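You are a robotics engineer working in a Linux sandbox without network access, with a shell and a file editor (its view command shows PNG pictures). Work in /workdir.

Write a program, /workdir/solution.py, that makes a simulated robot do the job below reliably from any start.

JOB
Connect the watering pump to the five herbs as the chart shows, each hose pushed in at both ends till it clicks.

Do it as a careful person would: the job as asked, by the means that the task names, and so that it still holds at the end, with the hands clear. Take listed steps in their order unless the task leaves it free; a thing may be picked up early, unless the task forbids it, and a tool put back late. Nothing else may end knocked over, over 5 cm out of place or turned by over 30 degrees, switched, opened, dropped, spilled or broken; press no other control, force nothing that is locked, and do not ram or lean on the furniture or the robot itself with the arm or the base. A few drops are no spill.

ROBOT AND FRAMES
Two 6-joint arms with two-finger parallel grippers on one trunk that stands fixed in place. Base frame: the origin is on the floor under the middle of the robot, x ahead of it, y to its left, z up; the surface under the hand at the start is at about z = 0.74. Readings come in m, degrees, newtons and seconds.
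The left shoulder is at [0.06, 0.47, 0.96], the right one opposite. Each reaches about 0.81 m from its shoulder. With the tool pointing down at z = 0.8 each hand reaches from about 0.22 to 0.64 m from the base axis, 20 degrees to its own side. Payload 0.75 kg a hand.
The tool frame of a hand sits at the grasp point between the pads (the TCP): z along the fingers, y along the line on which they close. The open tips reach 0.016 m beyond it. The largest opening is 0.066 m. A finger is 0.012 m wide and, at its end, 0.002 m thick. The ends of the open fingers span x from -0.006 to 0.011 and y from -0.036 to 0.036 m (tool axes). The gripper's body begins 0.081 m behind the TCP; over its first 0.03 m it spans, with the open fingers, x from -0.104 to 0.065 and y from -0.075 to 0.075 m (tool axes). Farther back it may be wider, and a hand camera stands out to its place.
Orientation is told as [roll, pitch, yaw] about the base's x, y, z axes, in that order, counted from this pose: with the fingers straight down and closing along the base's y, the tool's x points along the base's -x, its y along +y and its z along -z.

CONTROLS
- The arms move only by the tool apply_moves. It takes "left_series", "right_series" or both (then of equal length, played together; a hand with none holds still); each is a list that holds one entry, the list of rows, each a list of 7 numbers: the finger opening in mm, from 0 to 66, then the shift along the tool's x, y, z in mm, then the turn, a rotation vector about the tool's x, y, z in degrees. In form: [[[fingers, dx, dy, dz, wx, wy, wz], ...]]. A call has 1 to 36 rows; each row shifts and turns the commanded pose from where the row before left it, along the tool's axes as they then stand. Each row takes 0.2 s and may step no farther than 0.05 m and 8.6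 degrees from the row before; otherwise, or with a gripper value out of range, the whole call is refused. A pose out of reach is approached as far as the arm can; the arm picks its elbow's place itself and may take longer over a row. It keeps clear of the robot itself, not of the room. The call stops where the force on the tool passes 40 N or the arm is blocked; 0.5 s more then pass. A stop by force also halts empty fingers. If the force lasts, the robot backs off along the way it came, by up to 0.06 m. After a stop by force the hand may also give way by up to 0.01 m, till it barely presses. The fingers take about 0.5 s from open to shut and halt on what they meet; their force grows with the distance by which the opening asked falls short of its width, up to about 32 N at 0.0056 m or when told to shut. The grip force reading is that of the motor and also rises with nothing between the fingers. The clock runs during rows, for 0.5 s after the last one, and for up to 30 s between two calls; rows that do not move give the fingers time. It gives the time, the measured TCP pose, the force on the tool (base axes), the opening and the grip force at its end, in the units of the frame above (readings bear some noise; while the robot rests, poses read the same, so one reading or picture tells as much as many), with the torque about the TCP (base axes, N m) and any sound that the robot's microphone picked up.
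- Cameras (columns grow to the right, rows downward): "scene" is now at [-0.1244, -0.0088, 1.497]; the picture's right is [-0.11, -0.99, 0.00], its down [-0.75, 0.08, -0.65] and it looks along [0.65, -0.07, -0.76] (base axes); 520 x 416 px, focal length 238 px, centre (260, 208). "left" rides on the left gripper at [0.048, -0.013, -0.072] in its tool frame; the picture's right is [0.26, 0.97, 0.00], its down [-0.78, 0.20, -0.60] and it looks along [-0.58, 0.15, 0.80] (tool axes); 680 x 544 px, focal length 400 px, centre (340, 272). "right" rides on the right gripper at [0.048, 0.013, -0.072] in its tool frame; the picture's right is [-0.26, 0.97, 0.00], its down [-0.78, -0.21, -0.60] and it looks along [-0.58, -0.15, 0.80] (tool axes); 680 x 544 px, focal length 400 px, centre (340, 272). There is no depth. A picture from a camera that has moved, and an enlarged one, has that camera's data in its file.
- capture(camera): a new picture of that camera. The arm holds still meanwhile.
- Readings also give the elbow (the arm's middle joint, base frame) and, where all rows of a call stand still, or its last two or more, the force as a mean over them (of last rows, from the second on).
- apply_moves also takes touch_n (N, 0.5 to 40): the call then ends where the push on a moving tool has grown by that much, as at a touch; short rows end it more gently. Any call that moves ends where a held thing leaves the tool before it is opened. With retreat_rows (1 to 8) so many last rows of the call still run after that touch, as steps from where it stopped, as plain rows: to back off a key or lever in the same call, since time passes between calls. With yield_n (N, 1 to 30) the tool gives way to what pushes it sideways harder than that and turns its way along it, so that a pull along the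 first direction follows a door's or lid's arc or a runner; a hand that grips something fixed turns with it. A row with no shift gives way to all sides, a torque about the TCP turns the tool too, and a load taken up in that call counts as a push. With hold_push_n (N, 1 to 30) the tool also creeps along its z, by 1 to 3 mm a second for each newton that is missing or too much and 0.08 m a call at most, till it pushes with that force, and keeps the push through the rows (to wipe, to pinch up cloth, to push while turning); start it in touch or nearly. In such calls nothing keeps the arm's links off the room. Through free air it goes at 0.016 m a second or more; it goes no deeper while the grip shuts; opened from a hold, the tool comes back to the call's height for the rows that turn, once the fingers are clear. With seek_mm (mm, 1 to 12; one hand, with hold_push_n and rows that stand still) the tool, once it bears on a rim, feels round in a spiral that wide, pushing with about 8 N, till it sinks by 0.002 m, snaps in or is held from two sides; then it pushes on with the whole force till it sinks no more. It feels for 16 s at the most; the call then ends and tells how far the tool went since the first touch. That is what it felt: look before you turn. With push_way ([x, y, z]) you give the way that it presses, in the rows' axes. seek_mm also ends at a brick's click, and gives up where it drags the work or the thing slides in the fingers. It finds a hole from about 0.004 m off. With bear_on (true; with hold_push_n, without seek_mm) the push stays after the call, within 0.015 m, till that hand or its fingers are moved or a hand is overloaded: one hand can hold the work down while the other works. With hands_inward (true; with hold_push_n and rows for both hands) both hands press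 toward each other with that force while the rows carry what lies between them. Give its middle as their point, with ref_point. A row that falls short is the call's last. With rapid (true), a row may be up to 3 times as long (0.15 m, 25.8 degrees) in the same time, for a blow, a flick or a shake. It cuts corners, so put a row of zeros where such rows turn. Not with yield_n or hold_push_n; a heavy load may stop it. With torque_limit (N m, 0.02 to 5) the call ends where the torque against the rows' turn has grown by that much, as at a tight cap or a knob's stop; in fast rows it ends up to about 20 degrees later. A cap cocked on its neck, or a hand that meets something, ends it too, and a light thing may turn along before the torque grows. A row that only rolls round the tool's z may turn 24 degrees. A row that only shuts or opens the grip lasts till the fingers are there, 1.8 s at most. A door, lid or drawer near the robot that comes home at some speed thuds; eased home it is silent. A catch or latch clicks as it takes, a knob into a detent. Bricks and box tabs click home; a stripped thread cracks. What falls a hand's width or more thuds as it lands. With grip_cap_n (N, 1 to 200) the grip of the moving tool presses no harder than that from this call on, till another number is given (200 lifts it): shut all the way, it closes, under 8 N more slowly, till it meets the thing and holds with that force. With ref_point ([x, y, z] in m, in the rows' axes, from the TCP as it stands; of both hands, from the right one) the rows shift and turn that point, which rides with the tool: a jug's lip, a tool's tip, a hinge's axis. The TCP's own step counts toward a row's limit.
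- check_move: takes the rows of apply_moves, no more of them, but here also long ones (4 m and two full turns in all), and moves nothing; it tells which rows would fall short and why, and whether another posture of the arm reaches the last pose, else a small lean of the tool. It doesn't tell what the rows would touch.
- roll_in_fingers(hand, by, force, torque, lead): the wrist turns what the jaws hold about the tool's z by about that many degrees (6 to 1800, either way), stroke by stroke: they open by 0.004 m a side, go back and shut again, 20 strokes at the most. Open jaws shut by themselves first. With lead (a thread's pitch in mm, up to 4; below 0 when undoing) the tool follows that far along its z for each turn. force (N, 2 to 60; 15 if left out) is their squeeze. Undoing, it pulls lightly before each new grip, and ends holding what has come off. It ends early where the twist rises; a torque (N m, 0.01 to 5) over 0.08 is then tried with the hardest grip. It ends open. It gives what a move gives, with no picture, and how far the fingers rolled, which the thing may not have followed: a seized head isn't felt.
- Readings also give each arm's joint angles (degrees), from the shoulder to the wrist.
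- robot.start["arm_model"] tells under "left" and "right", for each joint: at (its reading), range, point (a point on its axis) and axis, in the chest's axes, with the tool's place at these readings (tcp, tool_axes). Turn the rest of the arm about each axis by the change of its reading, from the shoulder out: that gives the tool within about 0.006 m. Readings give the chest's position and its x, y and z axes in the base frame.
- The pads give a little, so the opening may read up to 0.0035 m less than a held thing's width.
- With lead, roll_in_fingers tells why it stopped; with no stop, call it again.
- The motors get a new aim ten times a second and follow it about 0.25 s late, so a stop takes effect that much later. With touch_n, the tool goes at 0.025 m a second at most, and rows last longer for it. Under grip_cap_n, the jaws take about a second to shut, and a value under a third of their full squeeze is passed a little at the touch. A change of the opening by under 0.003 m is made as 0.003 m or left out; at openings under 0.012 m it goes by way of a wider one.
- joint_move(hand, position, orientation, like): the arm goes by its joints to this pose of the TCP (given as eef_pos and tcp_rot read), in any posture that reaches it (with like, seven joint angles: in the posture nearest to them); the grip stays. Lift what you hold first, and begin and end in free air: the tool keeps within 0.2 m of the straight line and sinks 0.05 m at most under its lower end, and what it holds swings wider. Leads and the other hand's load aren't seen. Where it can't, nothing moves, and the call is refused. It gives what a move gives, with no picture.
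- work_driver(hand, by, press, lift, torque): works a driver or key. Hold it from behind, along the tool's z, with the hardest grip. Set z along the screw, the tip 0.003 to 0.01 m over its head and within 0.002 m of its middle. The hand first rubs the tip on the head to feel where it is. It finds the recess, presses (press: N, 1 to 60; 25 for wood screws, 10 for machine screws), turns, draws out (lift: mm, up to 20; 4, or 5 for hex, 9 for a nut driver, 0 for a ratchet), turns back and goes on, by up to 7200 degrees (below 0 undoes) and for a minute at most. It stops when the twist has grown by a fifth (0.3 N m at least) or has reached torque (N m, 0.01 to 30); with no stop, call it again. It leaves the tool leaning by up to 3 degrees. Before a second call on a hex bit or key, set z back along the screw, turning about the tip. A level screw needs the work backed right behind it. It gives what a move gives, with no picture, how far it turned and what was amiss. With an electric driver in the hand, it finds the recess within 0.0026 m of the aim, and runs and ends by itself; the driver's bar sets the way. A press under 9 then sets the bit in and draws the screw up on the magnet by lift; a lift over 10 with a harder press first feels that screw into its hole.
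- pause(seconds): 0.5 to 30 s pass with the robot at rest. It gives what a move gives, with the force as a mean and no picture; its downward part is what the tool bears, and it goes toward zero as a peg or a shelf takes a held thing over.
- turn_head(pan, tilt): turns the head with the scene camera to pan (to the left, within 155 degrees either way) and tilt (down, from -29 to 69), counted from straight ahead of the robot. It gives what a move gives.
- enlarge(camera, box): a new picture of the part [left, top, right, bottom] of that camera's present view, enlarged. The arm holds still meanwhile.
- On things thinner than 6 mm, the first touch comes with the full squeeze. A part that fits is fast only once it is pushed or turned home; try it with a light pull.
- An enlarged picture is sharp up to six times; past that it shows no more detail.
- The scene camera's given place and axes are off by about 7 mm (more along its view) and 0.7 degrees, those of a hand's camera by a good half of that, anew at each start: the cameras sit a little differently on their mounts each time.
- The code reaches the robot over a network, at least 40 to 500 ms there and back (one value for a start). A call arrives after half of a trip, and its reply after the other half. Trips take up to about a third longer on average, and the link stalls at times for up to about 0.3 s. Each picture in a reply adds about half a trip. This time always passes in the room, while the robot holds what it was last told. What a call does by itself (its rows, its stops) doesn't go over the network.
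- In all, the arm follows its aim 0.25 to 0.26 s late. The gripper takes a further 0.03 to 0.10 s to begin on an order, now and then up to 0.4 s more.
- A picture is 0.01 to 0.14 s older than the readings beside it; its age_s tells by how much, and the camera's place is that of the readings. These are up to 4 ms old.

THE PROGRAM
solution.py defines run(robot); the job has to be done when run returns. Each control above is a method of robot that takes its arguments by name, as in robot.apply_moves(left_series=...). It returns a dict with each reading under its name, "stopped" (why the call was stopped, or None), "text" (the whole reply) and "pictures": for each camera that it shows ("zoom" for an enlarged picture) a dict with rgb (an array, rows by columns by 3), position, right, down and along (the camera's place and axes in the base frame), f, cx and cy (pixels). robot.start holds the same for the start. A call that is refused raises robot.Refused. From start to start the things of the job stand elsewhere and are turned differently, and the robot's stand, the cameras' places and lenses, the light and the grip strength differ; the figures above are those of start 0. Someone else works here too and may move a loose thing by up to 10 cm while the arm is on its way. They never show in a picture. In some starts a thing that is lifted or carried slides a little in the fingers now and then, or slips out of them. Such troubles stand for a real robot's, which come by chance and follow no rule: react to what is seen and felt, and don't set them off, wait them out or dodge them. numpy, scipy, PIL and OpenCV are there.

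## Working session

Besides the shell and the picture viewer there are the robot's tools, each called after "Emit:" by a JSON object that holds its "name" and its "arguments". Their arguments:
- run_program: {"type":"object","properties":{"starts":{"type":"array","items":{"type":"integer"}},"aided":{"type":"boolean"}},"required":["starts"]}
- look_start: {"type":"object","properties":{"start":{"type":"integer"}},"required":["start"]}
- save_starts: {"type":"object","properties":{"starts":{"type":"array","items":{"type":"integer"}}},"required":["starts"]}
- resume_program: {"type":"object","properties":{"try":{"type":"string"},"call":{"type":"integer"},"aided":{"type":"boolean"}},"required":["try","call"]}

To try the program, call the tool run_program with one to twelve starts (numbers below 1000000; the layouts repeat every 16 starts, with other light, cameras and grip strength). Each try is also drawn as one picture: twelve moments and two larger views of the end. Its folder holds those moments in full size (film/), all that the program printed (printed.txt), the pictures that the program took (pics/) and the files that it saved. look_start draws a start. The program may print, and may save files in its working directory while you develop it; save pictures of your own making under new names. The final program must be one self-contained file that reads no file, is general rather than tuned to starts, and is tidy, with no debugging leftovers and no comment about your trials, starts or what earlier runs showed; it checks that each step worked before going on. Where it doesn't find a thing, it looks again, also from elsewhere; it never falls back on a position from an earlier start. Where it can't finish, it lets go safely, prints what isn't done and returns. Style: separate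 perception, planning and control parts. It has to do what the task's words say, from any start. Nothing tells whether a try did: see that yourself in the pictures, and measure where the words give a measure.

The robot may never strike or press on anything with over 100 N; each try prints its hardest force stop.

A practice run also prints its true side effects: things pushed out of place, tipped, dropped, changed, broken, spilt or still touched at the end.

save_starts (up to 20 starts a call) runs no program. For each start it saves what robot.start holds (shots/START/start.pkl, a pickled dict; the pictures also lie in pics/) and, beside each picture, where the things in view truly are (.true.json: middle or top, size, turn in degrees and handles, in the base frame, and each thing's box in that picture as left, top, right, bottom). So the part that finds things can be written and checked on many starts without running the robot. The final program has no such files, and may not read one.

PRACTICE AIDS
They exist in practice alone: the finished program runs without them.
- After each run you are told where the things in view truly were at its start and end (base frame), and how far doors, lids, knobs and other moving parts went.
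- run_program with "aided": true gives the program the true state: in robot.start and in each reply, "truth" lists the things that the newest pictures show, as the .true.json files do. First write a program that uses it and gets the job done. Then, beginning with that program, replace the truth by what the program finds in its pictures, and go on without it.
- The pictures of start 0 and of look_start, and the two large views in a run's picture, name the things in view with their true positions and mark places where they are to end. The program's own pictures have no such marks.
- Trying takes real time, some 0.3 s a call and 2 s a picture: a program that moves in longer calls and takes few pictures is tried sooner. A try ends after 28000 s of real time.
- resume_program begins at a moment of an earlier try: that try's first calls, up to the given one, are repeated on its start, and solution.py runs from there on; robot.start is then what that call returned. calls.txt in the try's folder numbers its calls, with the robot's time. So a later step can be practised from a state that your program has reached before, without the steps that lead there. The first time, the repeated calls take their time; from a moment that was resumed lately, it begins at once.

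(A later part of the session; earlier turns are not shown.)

```bash
cd /workdir/dev && wc -l src/* && cat src/00_head* src/10_model* src/20_view*
```

```text
  130 src/00_head.py
  138 src/10_model.py
  105 src/20_view.py
  125 src/30_calib.py
  119 src/40_sockets.py
  239 src/50_plugs.py
  110 src/55_chart.py
  284 src/60_plan.py
  148 src/70_control.py
  373 src/80_job.py
   36 src/99_dbg.py
 1807 total
"""Connect the watering pump to the five herbs as the chart shows.

The hand cameras first calibrate both arms on the wood grain of the table, then
find the sockets and read the chart.  Each plug is picked up, measured between
the fingers, lined up with its socket and pushed in till it clicks.

Parts: geometry, arm model, perception, planning, control, the job.
Lengths are in metres and angles in radians unless a name says otherwise.
"""
import itertools
from dataclasses import dataclass, field
from functools import cached_property

import cv2
import numpy as np
from scipy import ndimage
from scipy.cluster.hierarchy import fclusterdata
from scipy.optimize import least_squares, linear_sum_assignment
from scipy.spatial.transform import Rotation

HANDS = ("left", "right")
SIDE = {"left": 1.0, "right": -1.0}
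OTHER = {"left": "right", "right": "left"}
AHEAD, LEFT, UP = np.eye(3)
TABLE_Z = 0.74

# A plug along its axis, counted from the middle of its body toward its tip.
BODY_HALF, BODY_R = 0.013, 0.008
TIP_END, TIP_R = 0.025, 0.0035
CONE_END, CONE_R = -0.024, (0.005, 0.0032)
HOSE_LENGTH = 0.51
SEATED_DEPTH = TIP_END - BODY_HALF

# The fronts of the pump and the planters.
SOCKET_Z, SOCKET_R = TABLE_Z + 0.040, 0.0038
OUTLET_PITCH = 0.036
FRONT_TOP, LEAVES_TOP = TABLE_Z + 0.090, TABLE_Z + 0.200
LABEL_RISE, LABEL_SIZE = 0.032, (0.080, 0.026)
NUMBER_RISE, NUMBER_SIZE = 0.026, (0.026, 0.028)

# The gripper in its tool axes: the corners of the finger on the side of +y when shut, at three levels,
# and the low and high corners of its rail, its motor, its bracket and its camera.
FINGER_END = np.array([0.0035, 0.0, 0.0164])
FINGER = np.array([[[-0.0015, 0.0, 0.0164], [0.0085, 0.0, 0.0164], [0.0085, 0.0017, 0.0164], [-0.0015, 0.0017, 0.0164]],
                   [[-0.025, 0.0057, -0.045], [0.025, 0.0057, -0.045], [0.025, 0.028, -0.045], [-0.025, 0.028, -0.045]],
                   [[-0.018, 0.006, -0.072], [0.018, 0.006, -0.072], [0.018, 0.028, -0.072], [-0.018, 0.028, -0.072]]])
GRIPPER_BOXES = np.array([[[-0.021, -0.076, -0.098], [0.018, 0.076, -0.072]],
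                          [[-0.04, -0.03, -0.17], [0.03, 0.03, -0.098]],
                          [[-0.104, -0.022, -0.135], [-0.04, 0.022, -0.098]],
                          [[0.042, -0.028, -0.09], [0.066, 0.028, -0.068]]])
WIDE_OPEN = 0.066

# The robot's own platform, just behind the table's edge.
PLATFORM_X, PLATFORM_Z = 0.17, 0.83


# =============================================================== geometry

DOWNWARD = np.diag([-1.0, 1.0, -1.0])


def unit(v):
    return v / np.linalg.norm(v, axis=-1, keepdims=True)


def turn(rotvec):
    """The rotation matrix of a rotation vector."""
    return cv2.Rodrigues(np.asarray(rotvec, float))[0]


def rotvec(matrix):
    return Rotation.from_matrix(matrix).as_rotvec()


def nearest_rotation(matrix):
    u, _, vt = np.linalg.svd(matrix)
    return u @ vt


def tool_rotation(roll_deg, pitch_deg, yaw_deg):
    """The tool's axes (as columns) for an orientation as the robot tells it."""
    return Rotation.from_euler("xyz", [roll_deg, pitch_deg, yaw_deg], degrees=True).as_matrix() @ DOWNWARD


def heading(yaw):
    return np.array([np.cos(yaw), np.sin(yaw), 0.0])


def grid(*axes):
    return np.array(list(itertools.product(*axes)))


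def yaw_of(direction):
    return float(np.arctan2(direction[1], direction[0]))


@dataclass
class Pose:
    p: np.ndarray
    R: np.ndarray

    def to_world(self, points):
        return np.asarray(points) @ self.R.T + self.p

    def to_local(self, points):
        return (np.asarray(points) - self.p) @ self.R

    def shifted(self, shift):
        return Pose(self.p + shift, self.R)

    def moved(self, shift):
        """Shifted along its own axes."""
        return Pose(self.to_world(shift), self.R)

    def __matmul__(self, other):
        return Pose(self.to_world(other.p), self.R @ other.R)

    def inverse(self):
        return Pose(-self.p @ self.R, self.R.T)

    def toward(self, other, share):
        """The pose that lies this share of the way to another."""
        return Pose(self.p + share * (other.p - self.p), self.R @ turn(share * rotvec(self.R.T @ other.R)))

    def steps_to(self, other, step, step_turn):
        far = np.linalg.norm(other.p - self.p) / step
        turned = np.linalg.norm(rotvec(self.R.T @ other.R)) / step_turn
        count = max(1, int(np.ceil(max(far, turned))))
        return [self.toward(other, (i + 1) / count) for i in range(count)]


# ============================================================== arm model

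JOINTS = [0, 1, 3, 4, 5, 6]


def camera_pose(picture):
    axes = np.stack([picture["right"], picture["down"], picture["along"]], axis=1)
    return Pose(np.array(picture["position"], float), nearest_rotation(axes))


class ArmModel:
    """One arm's kinematics, both as its motors read it and as it truly stands.

    `error` holds what the readings leave out: six joint offsets, the tilt and
    shift of the arm's foot, the shift and turn of the camera on its mount, and
    the shift of the fingers.
    """
    OFFSET, FOOT_TILT, FOOT_SHIFT, CAMERA_SHIFT, CAMERA_TURN, FINGER_SHIFT = (
        slice(0, 6), slice(6, 8), slice(8, 11), slice(11, 14), slice(14, 17), slice(17, 20))
    ERROR_SPREAD = np.array([0.035] * 6 + [0.008] * 2 + [0.0015] * 3 + [0.004] * 3 + [0.007] * 3 + [0.001] * 3)
    EASY_REACH, LIMIT_MARGIN, LEAST_BEND = 0.585, np.radians(4), np.radians(9)

    def __init__(self, start, hand):
        told = start["arm_model"][hand]
        chest = np.array(start["chest position"], float)
        self.hand = hand
        self.home = np.radians(told["at"])[JOINTS]
        self.limits = np.radians(told["range"])[JOINTS]
        self.points = np.array(told["point"])[JOINTS] + chest
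        self.axes = unit(np.array(told["axis"])[JOINTS])
        self.tool = Pose(told["tcp"] + chest, nearest_rotation(np.array(told["tool_axes"]).T))
        camera = camera_pose(start["pictures"][hand])
        self.mount = Pose(self.tool.to_local(camera.p), self.tool.R.T @ camera.R)
        self.error = np.zeros(len(self.ERROR_SPREAD))

    def chain(self, q):
        """The tool's pose as read, and a point on each joint's axis, and these axes."""
        rotation, shift = np.eye(3), np.zeros(3)
        points, axes = np.empty((6, 3)), np.empty((6, 3))
        for i in range(6):
            points[i], axes[i] = rotation @ self.points[i] + shift, rotation @ self.axes[i]
            rotation = rotation @ turn(self.axes[i] * (q[i] - self.home[i]))
            shift = points[i] - rotation @ self.points[i]
        return Pose(rotation @ self.tool.p + shift, rotation @ self.tool.R), points, axes

    def read_pose(self, q):
        return self.chain(q)[0]

    def jacobian(self, q):
        pose, points, axes = self.chain(q)
        return np.vstack([np.cross(axes, pose.p - points).T, axes.T])

    def solve_read(self, goal, seed, damping=1e-6):
        """The joint readings nearest to `seed` at which the tool reads `goal`."""
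        q = np.array(seed, float)
        for _ in range(25):
            pose, points, axes = self.chain(q)
            miss = np.r_[goal.p - pose.p, rotvec(goal.R @ pose.R.T)]
            if np.abs(miss).max() < 2e-6:
                break
            jac = np.vstack([np.cross(axes, pose.p - points).T, axes.T])
            step = np.linalg.solve(jac.T @ jac + damping * np.eye(6), jac.T @ miss)
            q += step * min(1.0, 0.3 / max(np.abs(step).max(), 1e-9))
        return q

    def foot(self):
        tilt = turn(np.r_[self.error[self.FOOT_TILT], 0.0])
        return Pose(self.points[1] - tilt @ self.points[1] + self.error[self.FOOT_SHIFT], tilt)

    def true_pose(self, q):
        pose, foot = self.read_pose(q + self.error[self.OFFSET]), self.foot()
        return Pose(foot.to_world(pose.to_world(self.error[self.FINGER_SHIFT])), foot.R @ pose.R)

    def solve_true(self, goal, seed):
        """The joint readings nearest to `seed` at which the tool truly stands at `goal`."""
        foot, offset = self.foot(), self.error[self.OFFSET]
        place = foot.to_local(goal.to_world(-self.error[self.FINGER_SHIFT]))
        return self.solve_read(Pose(place, foot.R.T @ goal.R), seed + offset) - offset

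    def place_point(self, q, point_of, place):
        """Turn the first three joints till a point of the arm is at a place."""
        q = np.array(q, float)
        for _ in range(20):
            pose, points, axes = self.chain(q)
            point = point_of(pose, points)
            if np.linalg.norm(place - point) < 1e-4:
                break
            jac = np.cross(axes[:3], point - points[:3]).T
            step = np.linalg.solve(jac.T @ jac + 1e-5 * np.eye(3), jac.T @ (place - point))
            q[:3] += step * min(1.0, 0.4 / np.abs(step).max())
        return q

    def wrist(self, tool):
        return tool.to_world(self.tool.to_local(self.points[4]))

    def stretch(self, tool):
        return float(np.linalg.norm(self.wrist(tool) - self.points[1]))

    def posture(self, goal):
        """The joint readings, with the elbow up and the wrist bent down, for a true pose; None out of easy reach."""
        wrist = self.wrist(goal)
        out = wrist - self.points[1]
        if self.stretch(goal) > self.EASY_REACH or np.hypot(*out[:2]) < 0.15:
            return None
        swing = (yaw_of(out) - yaw_of(self.points[4] - self.points[1])) * np.sign(self.axes[0, 2])
        q = self.place_point(np.r_[self.home[0] + swing, 0.6, 1.6, 0, 0, 0], lambda _, points: points[4], wrist)
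        straight, _, axes = self.chain(q)
        frame = nearest_rotation(np.stack([axes[3], axes[4], np.cross(axes[3], axes[4])], axis=1))
        bend = Rotation.from_matrix(frame.T @ goal.R @ straight.R.T @ frame).as_euler("XYX")
        q[3:] = bend * [1, 1, np.sign(axes[3] @ axes[5])]
        q = self.solve_true(goal, q - self.error[self.OFFSET])
        within = (q > self.limits[:, 0] + self.LIMIT_MARGIN) & (q < self.limits[:, 1] - self.LIMIT_MARGIN)
        reached = np.linalg.norm(self.true_pose(q).p - goal.p) < 1e-3
        return q if reached and within.all() and q[4] > self.LEAST_BEND else None

    def path(self, start, end, step):
        """Postures from one to another: the tool goes straight while the wrist's joints turn evenly."""
        first, last = self.read_pose(start), self.read_pose(end)
        turned = max(np.abs(end - start).max(), np.linalg.norm(rotvec(first.R.T @ last.R)))
        count = int(np.ceil(max(np.linalg.norm(last.p - first.p) / step, turned / np.radians(7), 1)))
        return [self.place_point(start + share * (end - start), lambda pose, _: pose.p,
                                 first.p + share * (last.p - first.p))
                for share in np.arange(1, count) / count] + [end]

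    def true_mount(self):
        place = self.mount.p + self.error[self.CAMERA_SHIFT] - self.error[self.FINGER_SHIFT]
        return Pose(place, turn(self.error[self.CAMERA_TURN]) @ self.mount.R)

    def true_camera(self, q):
        tool, mount = self.true_pose(q), self.true_mount()
        return Pose(tool.to_world(mount.p), tool.R @ mount.R)

    def joints_of_picture(self, picture, seed):
        camera = camera_pose(picture)
        rotation = camera.R @ self.mount.R.T
        return self.solve_read(Pose(camera.p - rotation @ self.mount.p, rotation), seed, damping=1e-4)


# ================================================= perception: pictures

class View:
    """A picture from a hand's camera, placed by the arm's model."""

    def __init__(self, model, picture, seed, opening=WIDE_OPEN):
        self.model = model
        self.rgb = np.ascontiguousarray(picture["rgb"])
        self.f = float(picture["f"])
        self.centre = np.array([picture["cx"], picture["cy"]], float) - 0.5
        self.q = model.joints_of_picture(picture, seed)
        self.opening = opening
        self.place()

    def place(self):
        self.tool, self.camera = self.model.true_pose(self.q), self.model.true_camera(self.q)

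    @cached_property
    def clear(self):
        """One where the hand's own fingers are not in the picture."""
        mask = np.ones(self.rgb.shape[:2], np.uint8)
        for side, levels in itertools.product((1, -1), (FINGER[:2], FINGER[1:])):
            corners = (levels.reshape(-1, 3) + [0, self.opening / 2, 0]) * [1, side, 1]
            hull = cv2.convexHull(self.project(self.tool.to_world(corners)).astype(np.float32))
            cv2.fillConvexPoly(mask, np.round(hull).astype(np.int32), 0)
        return mask

    @cached_property
    def colours(self):
        return colour_maps(self)

    @cached_property
    def shades(self):
        """The picture with equal steps for equal ratios of light, in the shade as in the open."""
        return np.log(cv2.GaussianBlur(self.rgb.astype(np.float32), (0, 0), 0.9) + 10.0)

    def project(self, points):
        local = self.camera.to_local(points)
        return self.centre + self.f * local[..., :2] / np.maximum(local[..., 2:], 1e-4)

    def rays(self, pixels):
        flat = (np.asarray(pixels, float) - self.centre) / self.f
        return unit(np.concatenate([flat, np.ones_like(flat[..., :1])], axis=-1)) @ self.camera.R.T

    def on_plane(self, pixels, origin, normal):
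        rays = self.rays(pixels)
        return self.camera.p + rays * ((origin - self.camera.p) @ normal / (rays @ normal))[..., None]

    def on_level(self, pixels, z):
        return self.on_plane(pixels, z * UP, UP)

    def sample(self, image, points):
        """The values of an image of this view at a grid of points in the room."""
        return read(image, self.project(points))

    def shows(self, points):
        return bool(self.sample(self.clear, points[None]).all())

    def flatten(self, sheet):
        """The picture as it falls on a sheet, and where on the sheet it shows anything."""
        return self.sample(self.rgb, sheet.points), self.sample(self.clear * 255, sheet.points) == 255


class Sheet:
    """A rectangle in the room with a grid of pixels on it."""

    def __init__(self, corner, right, down, size, pixel):
        self.corner, self.right, self.down, self.pixel = corner, right, down, pixel
        self.shape = (int(round(size[1] / pixel)), int(round(size[0] / pixel)))
        rows, columns = np.indices(self.shape)
        self.points = self.at(np.stack([columns, rows], axis=-1)).astype(np.float32)

    def at(self, pixels):
        pixels = np.asarray(pixels, float) * self.pixel
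        return self.corner + pixels[..., :1] * self.right + pixels[..., 1:] * self.down

    def pixels(self, points):
        shift = np.asarray(points) - self.corner
        return np.stack([shift @ self.right, shift @ self.down], axis=-1) / self.pixel


def table_sheet(z, pixel):
    """The part of the table before the robot, seen from above."""
    return Sheet(np.array([0.66, 0.66, z]), np.array([0.0, -1.0, 0.0]), np.array([-1.0, 0.0, 0.0]),
                 (1.32, 0.52), pixel)


def disc(diameter):
    size = int(round(diameter)) | 1
    return cv2.getStructuringElement(cv2.MORPH_ELLIPSE, (size, size))


def grey(rgb):
    return cv2.cvtColor(rgb, cv2.COLOR_RGB2GRAY)


def read(image, pixels):
    """The values of an image at a grid of pixels; zero outside it."""
    return cv2.remap(image, np.clip(pixels, -9999, 9999).astype(np.float32), None, cv2.INTER_LINEAR)


def bilinear(image, pixels):
    return ndimage.map_coordinates(image, [pixels[..., 1], pixels[..., 0]], order=1, mode="nearest")
```

```bash
cd /workdir/dev && cat src/30_calib* src/40_sockets*
```

```text
# ============================================== perception: calibration

# Points (tool axes) on the outlines of the two open fingers, near their ends.
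FINGER_OUTLINE = np.array([[0.00099, 0.03314, 0.01638], [0.00599, 0.03314, 0.01636], [-0.00315, 0.03357, 0.01168],
                           [-0.0097, 0.0353, -0.00714], [0.00923, 0.03619, 0.01274], [0.01146, 0.04083, 0.0019]])
FINGER_POINTS = np.vstack([FINGER_OUTLINE, FINGER_OUTLINE * [1, -1, 1]])


def finger_silhouette(views):
    """The open fingers: what stays dark in all the pictures of one hand."""
    level = np.percentile([view.rgb[..., 0] for view in views], 75, axis=0).astype(np.float32)
    level = cv2.GaussianBlur(level, (0, 0), 0.7)
    dark, light = np.percentile(level, [15, 70])
    parts, count = ndimage.label(cv2.morphologyEx((level < (dark + light) / 2).astype(np.uint8),
                                                  cv2.MORPH_OPEN, disc(3)))
    sizes = np.bincount(parts.ravel(), minlength=count + 1)
    sizes[0] = 0
    return np.isin(parts, np.flatnonzero(sizes > 0.03 * level.size))


def signed_distance(mask):
    distance = np.where(mask, 0.5 - ndimage.distance_transform_edt(mask), ndimage.distance_transform_edt(~mask) - 0.5)
    return ndimage.gaussian_filter(distance, 1.0)


def wood_mask(rgb):
    red, green, blue = np.moveaxis(cv2.blur(rgb, (3, 3)).astype(np.float32) + 1.0, -1, 0)
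    return (red > 60) & (green > 0.62 * red) & (green < 0.99 * red) & (blue < 0.85 * green) & (blue > 0.33 * green)


class Grain:
    """The marks in the table's wood that one view shows."""

    def __init__(self, view, sheet):
        rgb, seen = view.flatten(sheet)
        steep = unit(view.camera.p - sheet.points)[..., 2] > 0.42
        usable = cv2.erode((seen & steep & wood_mask(rgb)).astype(np.uint8), disc(7))
        level, weight = np.log(grey(rgb) + 20.0).astype(np.float32), usable.astype(np.float32)
        mean = cv2.GaussianBlur(level * weight, (0, 0), 10) / (cv2.GaussianBlur(weight, (0, 0), 10) + 1e-4)
        image = np.clip(128 + 700 * (level - mean) * weight, 0, 255).astype(np.uint8)
        sift = cv2.SIFT_create(2500, contrastThreshold=0.02, edgeThreshold=14, enable_precise_upscale=True)
        found = list({k.pt: k for k in sift.detect(image, cv2.erode(usable, disc(7)))}.values())
        for keypoint in found:
            keypoint.angle = 0
        self.view, self.places = view, np.zeros((0, 2), np.float32)
        if len(found) >= 20:
            found, looks = sift.compute(image, found)
            self.looks = np.sqrt(looks / (looks.sum(axis=1, keepdims=True) + 1e-6))
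            self.places = np.float32([k.pt for k in found])
            self.pixels = view.project(sheet.at(self.places))

    def shared_with(self, other, radius):
        """The pixels in both views of the marks that they share, or None."""
        here, there = self.places, other.places
        if not len(here) or not len(there):
            return None
        likeness = self.looks @ other.looks.T
        for axis in (0, 1):
            likeness[np.abs(here[:, None, axis] - there[:, axis]) > radius] = 0
        rows, best = np.arange(len(here)), likeness.argmax(axis=1)
        mutual, top = likeness.argmax(axis=0)[best] == rows, likeness[rows, best]
        likeness[rows, best] = 0
        good = np.flatnonzero(mutual & (top > 0.85) & (1 - top < 0.7 * (1 - likeness.max(axis=1))))
        if len(good) < 14:
            return None
        _, agree = cv2.findHomography(here[good], there[best[good]], cv2.RANSAC, 1.3)
        if agree is None or agree.sum() < 14:
            return None
        good = good[agree.ravel() > 0]
        good = good[np.linspace(0, len(good) - 1, min(len(good), 60)).astype(int)]
        return self.pixels[good], other.pixels[best[good]]


class Calibration:
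    """Finds the arms' errors from things that must lie at one place in all pictures."""

    def __init__(self, models):
        self.models = models
        self.sheet = table_sheet(TABLE_Z, 0.0008)
        self.grains, self.pairs, self.fingers = [], [], []

    def add_grain(self, view, radius):
        grain = Grain(view, self.sheet)
        for other in self.grains:
            shared = grain.shared_with(other, radius / self.sheet.pixel)
            if shared is not None:
                self.pairs.append((view, shared[0], other.view, shared[1]))
        self.grains.append(grain)

    def add_fingers(self, views):
        """Take the outline of the open fingers from several views of one hand."""
        silhouette = finger_silhouette(views)
        self.fingers.append((views[0], signed_distance(silhouette)))
        for view in views:
            view.clear = cv2.erode((~silhouette).astype(np.uint8), disc(7))

    def grain_misses(self):
        return np.concatenate([(a.on_level(here, TABLE_Z) - b.on_level(there, TABLE_Z))[:, :2]
                               for a, here, b, there in self.pairs])

    def finger_misses(self):
        return np.concatenate([bilinear(distance, view.project(view.tool.to_world(FINGER_POINTS)))
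                               for view, distance in self.fingers])

    def adopt(self, errors):
        for model, error in zip(self.models.values(), np.split(errors, len(self.models))):
            model.error = error
        for grain in self.grains:
            grain.view.place()

    def solve(self):
        """Fit both arms' errors; gives the median miss that is left."""
        spread = np.tile(ArmModel.ERROR_SPREAD, len(self.models))

        def misses(scaled):
            self.adopt(scaled * spread)
            return np.r_[self.grain_misses().ravel() / 0.0006, self.finger_misses() / 0.5, scaled]

        scaled = np.concatenate([model.error for model in self.models.values()]) / spread
        for outlier, rounds in ((20.0, 8), (1.0, 20)):
            scaled = least_squares(misses, scaled, loss="soft_l1", f_scale=outlier, max_nfev=rounds, ftol=1e-4).x
        self.adopt(scaled * spread)
        return float(np.median(np.linalg.norm(self.grain_misses(), axis=1)))



# ================================================== perception: sockets

@dataclass(eq=False)
class Socket:
    """A hole in a front; its pose is that of the middle of its mouth, with x pointing inward."""
    pose: Pose
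    name: str = ""

    def plug_pose(self, depth, roll=0.0):
        """Where a plug stands with its tip this deep in the hole."""
        return self.pose @ Pose((depth - TIP_END) * AHEAD, turn(roll * AHEAD))

    def patch(self, rise, size, pixel):
        """A part of the front, with its middle this far over the hole."""
        corner = self.pose.to_world([0, size[0] / 2, rise + size[1] / 2])
        return Sheet(corner, -self.pose.R[:, 1], -UP, size, pixel)


def dark_spots(view):
    """The pixels of the round dark spots that would be of a socket's size at a socket's height."""
    level = np.log(cv2.GaussianBlur(view.rgb[..., 0].astype(np.float32), (0, 0), 0.8) + 8.0)
    depth = cv2.morphologyEx(level, cv2.MORPH_BLACKHAT, disc(31))
    parts, _ = ndimage.label(depth > 0.45)
    spots = []
    for index, box in enumerate(ndimage.find_objects(parts), 1):
        part = parts[box] == index
        core = ndimage.binary_fill_holes(part & (depth[box] > 0.55 * depth[box][part].max()))
        pixels = np.argwhere(core)[:, ::-1] + [box[1].start, box[0].start]
        if len(pixels) < 10 or not view.clear[box].all():
            continue
        middle, radii = pixels.mean(axis=0), 2 * np.sqrt(np.linalg.eigvalsh(np.cov(pixels.T)) + 0.05)
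        if view.rays(middle)[2] > -0.15:
            continue
        radius = radii[1] / view.f * view.camera.to_local(view.on_level(middle, SOCKET_Z))[2]
        if len(pixels) > 0.9 * np.pi * radii.prod() and radii[0] > 0.3 * radii[1] and 0.7 < radius / SOCKET_R < 1.45:
            spots.append(middle)
    return np.reshape(spots, (-1, 2))


def groups_of(places, gap):
    """The places in groups, within each of which no gap is wider than this."""
    if len(places) < 2:
        return [places] * len(places)
    labels = fclusterdata(places, gap, "distance", method="single")
    return [places[labels == label] for label in np.unique(labels)]


def row_of_sockets(places):
    """Sockets at these places of one front, from left to right."""
    along = np.linalg.svd(places - places.mean(axis=0))[2][0]
    inward = np.cross(along * np.sign(along[1]), UP)
    return [Socket(Pose(place, turn(yaw_of(inward) * UP))) for place in sorted(places, key=lambda p: -p[1])]


def outlet_row(holes):
    """Those five of the holes that stand in a row at the pitch of the pump's outlets, or None."""
    for first, last in itertools.combinations(holes, 2):
        if abs(np.linalg.norm(last - first) - 4 * OUTLET_PITCH) < 0.005:
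            far = np.linalg.norm(np.linspace(first, last, 5)[:, None] - holes, axis=-1)
            if far.min(axis=1).max() < 0.003:
                return holes[far.argmin(axis=1)]
    return None


def has_label(socket, views):
    """Whether the views show a white label over this hole, and none round the hole itself."""
    shares = []
    for view in views:
        areas = [socket.patch(rise, (0.05, 0.016), 0.002).points for rise in (LABEL_RISE, 0.0)]
        if all(view.sample(view.clear, area).all() for area in areas):
            label, front = (view.sample(view.colours["white"], area).mean() for area in areas)
            shares.append(label - front)
    return bool(shares) and max(shares) > 0.2


def find_sockets(views):
    """The pump's outlets and the herbs' sockets that at least two views agree on."""
    sights = np.vstack([view.on_level(dark_spots(view), SOCKET_Z) for view in views])
    holes = np.array([np.median(group, axis=0) for group in groups_of(sights, 0.004) if len(group) >= 2])
    row = outlet_row(holes)
    if row is None:
        return [], []
    outlets = row_of_sockets(row)
    others = [hole for hole in holes if abs(outlets[2].pose.to_local(hole)[1]) > 3 * OUTLET_PITCH]
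    labelled = np.array([hole for hole in others if has_label(Socket(Pose(hole, outlets[0].pose.R)), views)])
    herbs = []
    for group in groups_of(labelled, 0.11):
        herbs += row_of_sockets(group) if len(group) > 1 else [Socket(Pose(group[0], outlets[0].pose.R))]
    return outlets, sorted(herbs, key=lambda socket: -socket.pose.p[1])


def sight_socket(view, pose, free):
    """Where a close view shows the hole that is expected at a pose, in the plane of its front; None if it doesn't.

    `free` is one where nothing in the hand is in the way.
    """
    level = np.log(cv2.GaussianBlur(view.rgb[..., 0].astype(np.float32), (0, 0), 0.7) + 8.0)
    inner, outer = (ring(0.0, SOCKET_R + margin, 32) for margin in (-0.0006, 0.0006))
    middle = np.zeros(3)
    for step, count in ((0.0005, 16), (0.0001, 7)):
        shifts = middle + step * grid([0], range(-count, count + 1), range(-count, count + 1))
        inside, outside = (pose.to_world(shifts[:, None] + points) for points in (inner, outer))
        shown = view.sample(free, inside) * view.sample(free, outside)
        rise = np.tanh(view.sample(level, outside) - view.sample(level, inside))
        scores = (rise * shown).sum(axis=1) / np.maximum(shown.sum(axis=1), 24)
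        middle = shifts[scores > scores.max() - 0.01].mean(axis=0) if step < 0.0005 else shifts[scores.argmax()]
    return pose.to_world(middle) if scores.max() > 0.3 else None


def fuse_sights(known, rays):
    """The likeliest place of a hole that was known roughly and then seen along rays; later rays count more."""
    weight = np.diag(1 / np.array([0.0015, 0.0015, 0.0008]) ** 2)
    pull = weight @ known
    for age, (origin, ray) in enumerate(reversed(rays)):
        across = (np.eye(3) - np.outer(ray, ray)) / (0.0003 + 0.0002 * age) ** 2
        weight, pull = weight + across, pull + across @ origin
    return np.linalg.solve(weight, pull)
```

```bash
cd /workdir/dev && cat src/50_plugs* src/55_chart*
```

```text
# ==================================================== perception: plugs

HOSE_COLOURS = ("red", "blue", "yellow", "green", "black")
# The shares of red and green in the colours that are about.
TINTS = {"red": (0.64, 0.19), "blue": (0.21, 0.29), "yellow": (0.50, 0.405), "green": (0.22, 0.53),
         "grey": (0.36, 0.335), "wood": (0.45, 0.34)}


def tint_shares(rgb):
    """For each tint, how surely each pixel has it."""
    light = rgb.astype(np.float32) + 3.0
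    red, green = np.moveaxis(light[..., :2] / light.sum(axis=-1, keepdims=True), -1, 0)
    far = np.array([(red - r) ** 2 + 2.5 * (green - g) ** 2 for r, g in TINTS.values()])
    near = np.exp((far.min(axis=0) - far) / 0.003)
    return dict(zip(TINTS, near / near.sum(axis=0)))


def colour_maps(view):
    """For each hose colour and for white, how surely each pixel of a view has it."""
    rgb = cv2.GaussianBlur(view.rgb, (0, 0), 0.6)
    shares = tint_shares(rgb)
    level = rgb.max(axis=-1).astype(np.float32)
    bright = level / np.percentile(level[view.clear > 0], 65)
    lit = np.clip((level - 12) / 16, 0, 1)
    maps = {colour: shares[colour] * lit for colour in HOSE_COLOURS if colour in shares}
    brown = np.clip((0.62 - (rgb[..., 2] + np.float32(3)) / (level + 3)) / 0.2, 0, 1)
    maps["black"] = np.clip((0.6 - bright) / 0.25, 0, 1) * (1 - sum(maps.values())) * (1 - 0.6 * brown)
    maps["white"] = np.clip((bright - 0.4) / 0.2, 0, 1) * shares["grey"]
    return maps


def ring(along, radius, count):
    angles = 2 * np.pi * (np.arange(count) + 0.5) / count
    return np.stack([np.full(count, along), radius * np.cos(angles), radius * np.sin(angles)], axis=1)


# A plug in its own axes: x toward the tip, two of the body's eight flats facing along y.
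CORNER_R = BODY_R / np.cos(np.pi / 8)
BODY = np.vstack([ring(BODY_HALF, CORNER_R, 8), ring(-BODY_HALF, CORNER_R, 8)])
CONE = np.vstack([ring(-BODY_HALF, CONE_R[0], 12), ring(CONE_END, CONE_R[1], 12)])
TIP = np.vstack([ring(BODY_HALF, TIP_R, 12), ring(TIP_END - 0.002, TIP_R, 12), ring(TIP_END, 0.6 * TIP_R, 12)])


def lying(place, yaw):
    """The pose of a level plug."""
    return Pose(np.array(place, float), turn(yaw * UP))


class Outline:
    """Points on the outline of a plug in a view, with the outward direction in the picture at each."""

    def __init__(self, view, pose, spacing=0.0015):
        scale = view.f / view.camera.to_local(pose.p)[2]
        from_behind = pose.to_local(view.camera.p)[0] < BODY_HALF
        hulls = []
        for part in (BODY, CONE, TIP):
            pixels = view.project(pose.to_world(part))
            order = cv2.convexHull(pixels.astype(np.float32), clockwise=False, returnPoints=False).ravel()
            side = np.roll(pixels[order], -1, axis=0) - pixels[order]
            hulls.append((part[order], pixels[order], side, unit(side[:, ::-1] * [1, -1])))
        hidden_by = ([1] if from_behind else [1, 2], [0], [0])
        points, normals, on_tip = [], [], []
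        for index, (corners, pixels, side, outward) in enumerate(hulls):
            ends = np.r_[0, np.cumsum(np.linalg.norm(side, axis=1))]
            stops = np.arange(0.5 * spacing * scale, ends[-1], spacing * scale)
            edge = np.searchsorted(ends, stops) - 1
            share = ((stops - ends[edge]) / np.diff(ends)[edge])[:, None]
            found = corners[edge] + share * (np.roll(corners, -1, axis=0) - corners)[edge]
            shown = found[:, 0] > CONE_END + 1e-5
            at = pixels[edge] + share * side[edge]
            for other in hidden_by[index]:
                shown &= np.einsum("nek,ek->ne", at[:, None] - hulls[other][1], hulls[other][3]).max(axis=1) > 0
            points.append(found[shown])
            normals.append(outward[edge][shown])
            on_tip.append(np.full(shown.sum(), index == 2))
        self.points, self.normals, self.on_tip = map(np.concatenate, (points, normals, on_tip))
        self.scale = scale

    def contrast(self, view, colour, pose, shifts, reach):
        """For each shift of the pose, how much more of the plug's colours lies just inside than just outside."""
        pixels = view.project(pose.to_world(self.points) + shifts[:, None])
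        step = self.normals * max(reach * self.scale, 1.5)
        gain = np.zeros(pixels.shape[:2], np.float32)
        for name, chosen in ((colour, ~self.on_tip), ("white", self.on_tip)):
            if chosen.any():
                image, at = view.colours[name], pixels[:, chosen]
                gain[:, chosen] = read(image, at - step[chosen]) - read(image, at + step[chosen])
        free = read(view.clear, pixels - step) * read(view.clear, pixels + step)
        return (gain * free).mean(axis=1)


@dataclass(eq=False)
class Plug:
    colour: str
    pose: Pose
    quality: float

    @property
    def axis(self):
        return self.pose.R[:, 0]


def fit_lying_plug(view, colour, place):
    """The plug of this colour that lies about at this place."""
    def tried(pose, turns_deg, step, count, reach):
        shifts = grid(range(-count, count + 1), range(-count, count + 1), [0]) * step
        found = []
        for angle in np.radians(turns_deg):
            turned = Pose(pose.p, turn(angle * UP) @ pose.R)
            scores = Outline(view, turned).contrast(view, colour, turned, shifts, reach)
            found.append(Plug(colour, turned.shifted(shifts[scores.argmax()]), float(scores.max())))
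        return sorted(found, key=lambda plug: -plug.quality)

    rough = tried(lying(place, 0.0), np.arange(24) * 15.0, 0.002, 4, 0.0022)
    if rough[0].quality < 0.3:
        return rough[0]
    reverse = next(plug for plug in rough if plug.axis @ rough[0].axis < 0)
    better = max((tried(plug.pose, np.arange(-3, 4) * 4.0, 0.001, 3, 0.0013)[0] for plug in (rough[0], reverse)),
                 key=lambda plug: plug.quality)
    return tried(better.pose, np.arange(-2, 3) * 1.5, 0.0004, 2, 0.001)[0]


def find_plugs(view, floor, colours=HOSE_COLOURS):
    """The plugs that a view shows lying where `floor` (a test for places) allows them."""
    sheet = table_sheet(TABLE_Z + BODY_R, 0.002)
    steep = unit(view.camera.p - sheet.points)[..., 2] > 0.4
    allowed = floor(sheet.points) & steep
    core, plugs = disc(5) / np.float32(disc(5).sum()), []
    for colour in colours:
        flat = view.sample(view.colours[colour] * view.clear, sheet.points)
        strength = cv2.filter2D(flat, -1, core) - cv2.blur(flat, (19, 19))
        strength = cv2.GaussianBlur(strength, (0, 0), 1.5) * allowed
        peaks = np.argwhere((strength == cv2.dilate(strength, disc(13))) & (strength > 0.38))
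        for peak in sorted(peaks, key=lambda at: -strength[tuple(at)])[:4]:
            plug = fit_lying_plug(view, colour, sheet.at(peak[::-1]))
            if plug.quality > 0.48:
                plugs.append(plug)
    return plugs


def plug_edges(view, pose, spacing):
    """Points (plug axes) on the outline of a plug and on the near rim of its body, with the normals in the picture."""
    outline, eye = Outline(view, pose, spacing), pose.to_local(view.camera.p)
    points, normals = [outline.points], [outline.normals]
    corners = ring(np.sign(eye[0]) * BODY_HALF, CORNER_R, 8)
    for first, last in zip(corners, np.roll(corners, -1, axis=0)) if abs(eye[0]) > BODY_HALF else ():
        if unit((first + last)[1:]) @ eye[1:] > BODY_R:
            points.append(np.linspace(first, last, int(np.linalg.norm(last - first) / spacing) + 2)[1:-1])
            side = np.diff(view.project(pose.to_world([first, last])), axis=0)
            normals.append(np.repeat(unit(side[:, ::-1] * [1, -1]), len(points[-1]), axis=0))
    return np.vstack(points), np.vstack(normals)


def edge_strength(view, pixels, normals, reach):
    """From zero to one, how much the picture changes across edges at a grid of pixels."""
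    change = read(view.shades, pixels + reach * normals) - read(view.shades, pixels - reach * normals)
    change = np.linalg.norm(change, axis=-1)
    return change / (change + 0.25)


def nudged(pose, step):
    """A pose shifted along its own axes and turned about them."""
    return pose @ Pose(step[:3], turn(step[3:]))


def track_plug(view, pose, spread, free=None):
    """Move a plug's pose, by about this spread in its own axes, onto the nearest edges; also gives how well they fit."""
    scale, total = view.f / view.camera.to_local(pose.p)[2], np.zeros(6)
    for reach in np.maximum(scale * np.array([0.0014, 0.0009, 0.0006, 0.0005]), 2.5):
        points, normals = plug_edges(view, pose, 0.0007)
        pixels = view.project(pose.to_world(points))
        offsets = np.linspace(-reach, reach, 25)
        across = pixels[:, None] + offsets[:, None] * normals[:, None]
        strength = edge_strength(view, across, normals[:, None], 1.0)
        best = (strength * (1 - 0.5 * (offsets / reach) ** 2)).argmax(axis=1)
        around = np.clip(best[:, None] + np.arange(-2, 3), 0, 24)
        best = np.take_along_axis(around, np.take_along_axis(strength, around, 1).argmax(axis=1)[:, None], 1)[:, 0]
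        weight = (strength.max(axis=1) - strength.min(axis=1)) * (np.abs(best - 12) < 12)
        if free is not None:
            weight *= read(free, across).min(axis=1)
        moves = np.stack([((view.project(nudged(pose, step).to_world(points)) - pixels) * normals).sum(axis=1) * 1e3
                          for step in 1e-3 * np.diag(spread)], axis=1)
        step = np.zeros(6)
        for _ in range(6):
            trust = weight / (1 + ((offsets[best] - moves @ step) / (0.3 * reach)) ** 2)
            step = np.linalg.solve(moves.T * trust @ moves / 3 + np.eye(6), moves.T * trust @ offsets[best] / 3 - total)
        pose, total = nudged(pose, step * spread), total + step
    return pose, float(np.mean(weight / (1 + ((offsets[best] - moves @ step) / 0.8) ** 2)))


def fit_held_plug(view, colour, expected):
    """The plug between the fingers, with its pose in the tool's axes; it can slide along the pads and pivot."""
    shifts = grid(range(-12, 13), [0], range(-12, 13)) * 0.0008
    rough = []
    for angle in np.radians(np.arange(-6, 7) * 5.0):
        pose = view.tool @ Pose(expected.p, turn(angle * LEFT) @ expected.R)
        points, normals = plug_edges(view, pose, 0.0015)
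        pixels = view.project(pose.to_world(points) + (shifts @ view.tool.R.T)[:, None])
        scores = edge_strength(view, pixels, normals, 2.5).mean(axis=1)
        rough.append((scores.max(), pose.shifted(view.tool.R @ shifts[scores.argmax()])))
    starts = [view.tool @ expected] + [pose for _, pose in sorted(rough, key=lambda option: -option[0])[:3]]
    spread = np.array([0.003, 0.0002, 0.003, 0.05, 0.15, 0.003])
    fits = [track_plug(view, pose, spread) for pose in starts]
    pose, quality = max([(fits[0][0], 1.1 * fits[0][1])] + fits[1:], key=lambda fit: fit[1])
    held = view.tool.inverse() @ pose
    axis = unit(held.R[:, 0] * [1, 0, 1])
    side = np.sign(expected.R[1, 1]) * LEFT
    return Plug(colour, Pose(held.p * [1, 0, 1], np.stack([axis, side, np.cross(axis, side)], axis=1)), quality)


def depth_in_socket(view, colour, socket):
    """How deep a view shows the tip of a plug of this colour in a socket; None if it shows no such plug there."""
    pose = socket.plug_pose(SEATED_DEPTH)
    offsets = grid(np.arange(-0.012, 0.0041, 0.0005), np.arange(-0.003, 0.0031, 0.001), [0])
    outline = Outline(view, pose)
    shown = outline.points[:, 0] < BODY_HALF - 0.001
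    outline.points, outline.normals, outline.on_tip = outline.points[shown], outline.normals[shown], outline.on_tip[shown]
    scores = outline.contrast(view, colour, pose, offsets @ pose.R.T, 0.001)
    dbg("  in socket", colour, offsets[scores.argmax()] * 1000, "q %.2f" % scores.max())  #DBG
    return SEATED_DEPTH + offsets[scores.argmax(), 0] if scores.max() > 0.3 else None


def beside_plug(view, held):
    """One where a view shows neither the fingers nor the plug that they hold."""
    free = view.clear.copy()
    for part in (BODY, TIP):
        hull = cv2.convexHull(view.project((view.tool @ held).to_world(part)).astype(np.float32))
        cv2.fillConvexPoly(free, np.round(hull).astype(np.int32), 0)
    return cv2.erode(free, disc(5))


def plugs_in(view, bench):
    """The loose plugs in a view; those in the sockets are left out."""
    seated = [(colour, unit(socket.plug_pose(SEATED_DEPTH).p - view.camera.p)) for socket, colour in bench.seated.items()]
    return [plug for plug in find_plugs(view, bench.floor)
            if not any(colour == plug.colour and np.linalg.norm(np.cross(ray, plug.pose.p - view.camera.p)) < 0.02
                       for colour, ray in seated)]


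# ==================================================== perception: the chart

def ink_of(rgb, stroke):
    """The share of the light that is left where marks no thicker than this darken their ground, in each colour."""
    light = cv2.GaussianBlur(rgb, (0, 0), 0.7).astype(np.float32) + 3.0
    return light / cv2.morphologyEx(light, cv2.MORPH_CLOSE, np.ones((stroke, stroke), np.uint8))


def lettering(rgb):
    """The writing on a patch, cut to its extent and brought to one size and strength; None if there is none."""
    ink = 1 - ink_of(rgb, len(rgb) // 3 | 1)[..., 0]
    parts, _ = ndimage.label(ink > max(0.12, 0.45 * np.percentile(ink, 99)))
    for index in np.unique(np.r_[parts[0], parts[-1], parts[:, 0], parts[:, -1]]):
        parts[parts == index] = 0
    letters = [box for box in ndimage.find_objects(parts) if box and box[0].stop - box[0].start > len(rgb) / 4]
    if not letters:
        return None
    rows, columns = (slice(min(span.start for span in spans), max(span.stop for span in spans)) for spans in zip(*letters))
    image = cv2.GaussianBlur(cv2.resize(ink[rows, columns], (64, 20), interpolation=cv2.INTER_AREA), (0, 0), 1.0)
    return unit(image.ravel() - image.mean())


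def read_sign(sheet, views):
    """The writing on a part of a front, as each view gives it that shows all of it."""
    found = [lettering(rgb) for rgb, seen in (view.flatten(sheet) for view in views) if seen.all()]
    return [writing for writing in found if writing is not None]


def read_numbers(outlets, views):
    return {socket: read_sign(socket.patch(NUMBER_RISE, NUMBER_SIZE, 0.0005), views) for socket in outlets}


def read_labels(herbs, views):
    return {socket: read_sign(socket.patch(LABEL_RISE, LABEL_SIZE, 0.0005), views) for socket in herbs}


def coloured_bars(view):
    """The straight bars in a view, each with its colour and the pixels of its left and right end."""
    left = ink_of(view.rgb, 31)
    parts, _ = ndimage.label((left.min(axis=-1) < 0.6) & (view.clear > 0))
    bars = []
    for index, box in enumerate(ndimage.find_objects(parts), 1):
        part = parts[box] == index
        pixels = np.argwhere(part)[:, ::-1] + [box[1].start, box[0].start]
        if len(pixels) < 100:
            continue
        middle = pixels.mean(axis=0)
        spread, axes = np.linalg.eigh(np.cov(pixels.T))
        thickness, length = np.sqrt(12 * spread)
        if 5 < length / max(thickness, 1) < 16 and len(pixels) > 0.6 * thickness * length:
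            ends = middle + np.outer(np.percentile((pixels - middle) @ axes[:, 1], [0.5, 99.5]), axes[:, 1])
            shares = tint_shares(255 * np.median(left[box][part], axis=0))
            tint = max(set(shares) - {"wood"}, key=shares.get)
            leftward = np.cross(*view.rays(ends))[2] > 0
            bars.append(("black" if tint == "grey" else tint, ends[::-1] if leftward else ends))
    return bars


def chart_bars(view):
    """The colours of the chart's bars from the top down, and the mapping from the chart to the picture; or None.

    On the chart each bar runs from 0 to 1, and the rows are 1 apart.
    """
    bars = sorted(coloured_bars(view), key=lambda bar: -view.rays(bar[1].mean(axis=0))[2])
    corners = grid(range(len(HOSE_COLOURS)), (0, 1))[:, ::-1].astype(np.float32)
    for stack in itertools.product(*([i for i, bar in enumerate(bars) if bar[0] == c] for c in HOSE_COLOURS)):
        ends = np.vstack([bars[i][1] for i in sorted(stack)])
        mapping = cv2.findHomography(corners, ends)[0]
        if mapping is not None and np.abs(on_chart(mapping, corners) - ends).max() < 0.04 * np.linalg.norm(ends[1] - ends[0]):
            return [bars[i][0] for i in sorted(stack)], mapping
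    return None


def on_chart(mapping, points):
    return cv2.perspectiveTransform(points.reshape(-1, 1, 2).astype(np.float32), mapping).reshape(points.shape)


def chart_column(view, mapping, first, last):
    """The writing in each row of the chart between two places along it; None for what is not in sight."""
    column = []
    for row in range(len(HOSE_COLOURS)):
        points = np.stack(np.meshgrid(np.arange(first, last, 0.004), row + np.linspace(-0.6, 0.6, 54)), axis=-1)
        pixels = on_chart(mapping, points)
        column.append(lettering(read(view.rgb, pixels)) if read(view.clear, pixels).all() else None)
    return column


def match_signs(column, signs):
    """For each row of a column, the socket whose sign says the same; None unless that is plain for all."""
    if any(writing is None for writing in column):
        return None
    likeness = np.array([[max((writing @ seen for seen in sign), default=0.0) for sign in signs.values()]
                         for writing in column])
    dbg("likeness", np.round(100 * likeness).astype(int).tolist())  #DBG
    rows, best = linear_sum_assignment(-likeness)
    plain = len(rows) == len(column) and (likeness.argmax(axis=1) == best).all() and likeness[rows, best].min() > 0.65
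    return [list(signs)[index] for index in best] if plain else None


def read_chart(view, numbers, labels):
    """For each hose colour its outlet and its herb's socket, given their signs; None if the view does not tell."""
    found = chart_bars(view)
    if found is None:
        return None
    colours, mapping = found
    outlets = match_signs(chart_column(view, mapping, -0.36, -0.06), numbers)
    herbs = match_signs(chart_column(view, mapping, 1.03, 1.8), labels)
    return dict(zip(colours, zip(outlets, herbs))) if outlets and herbs else None
```

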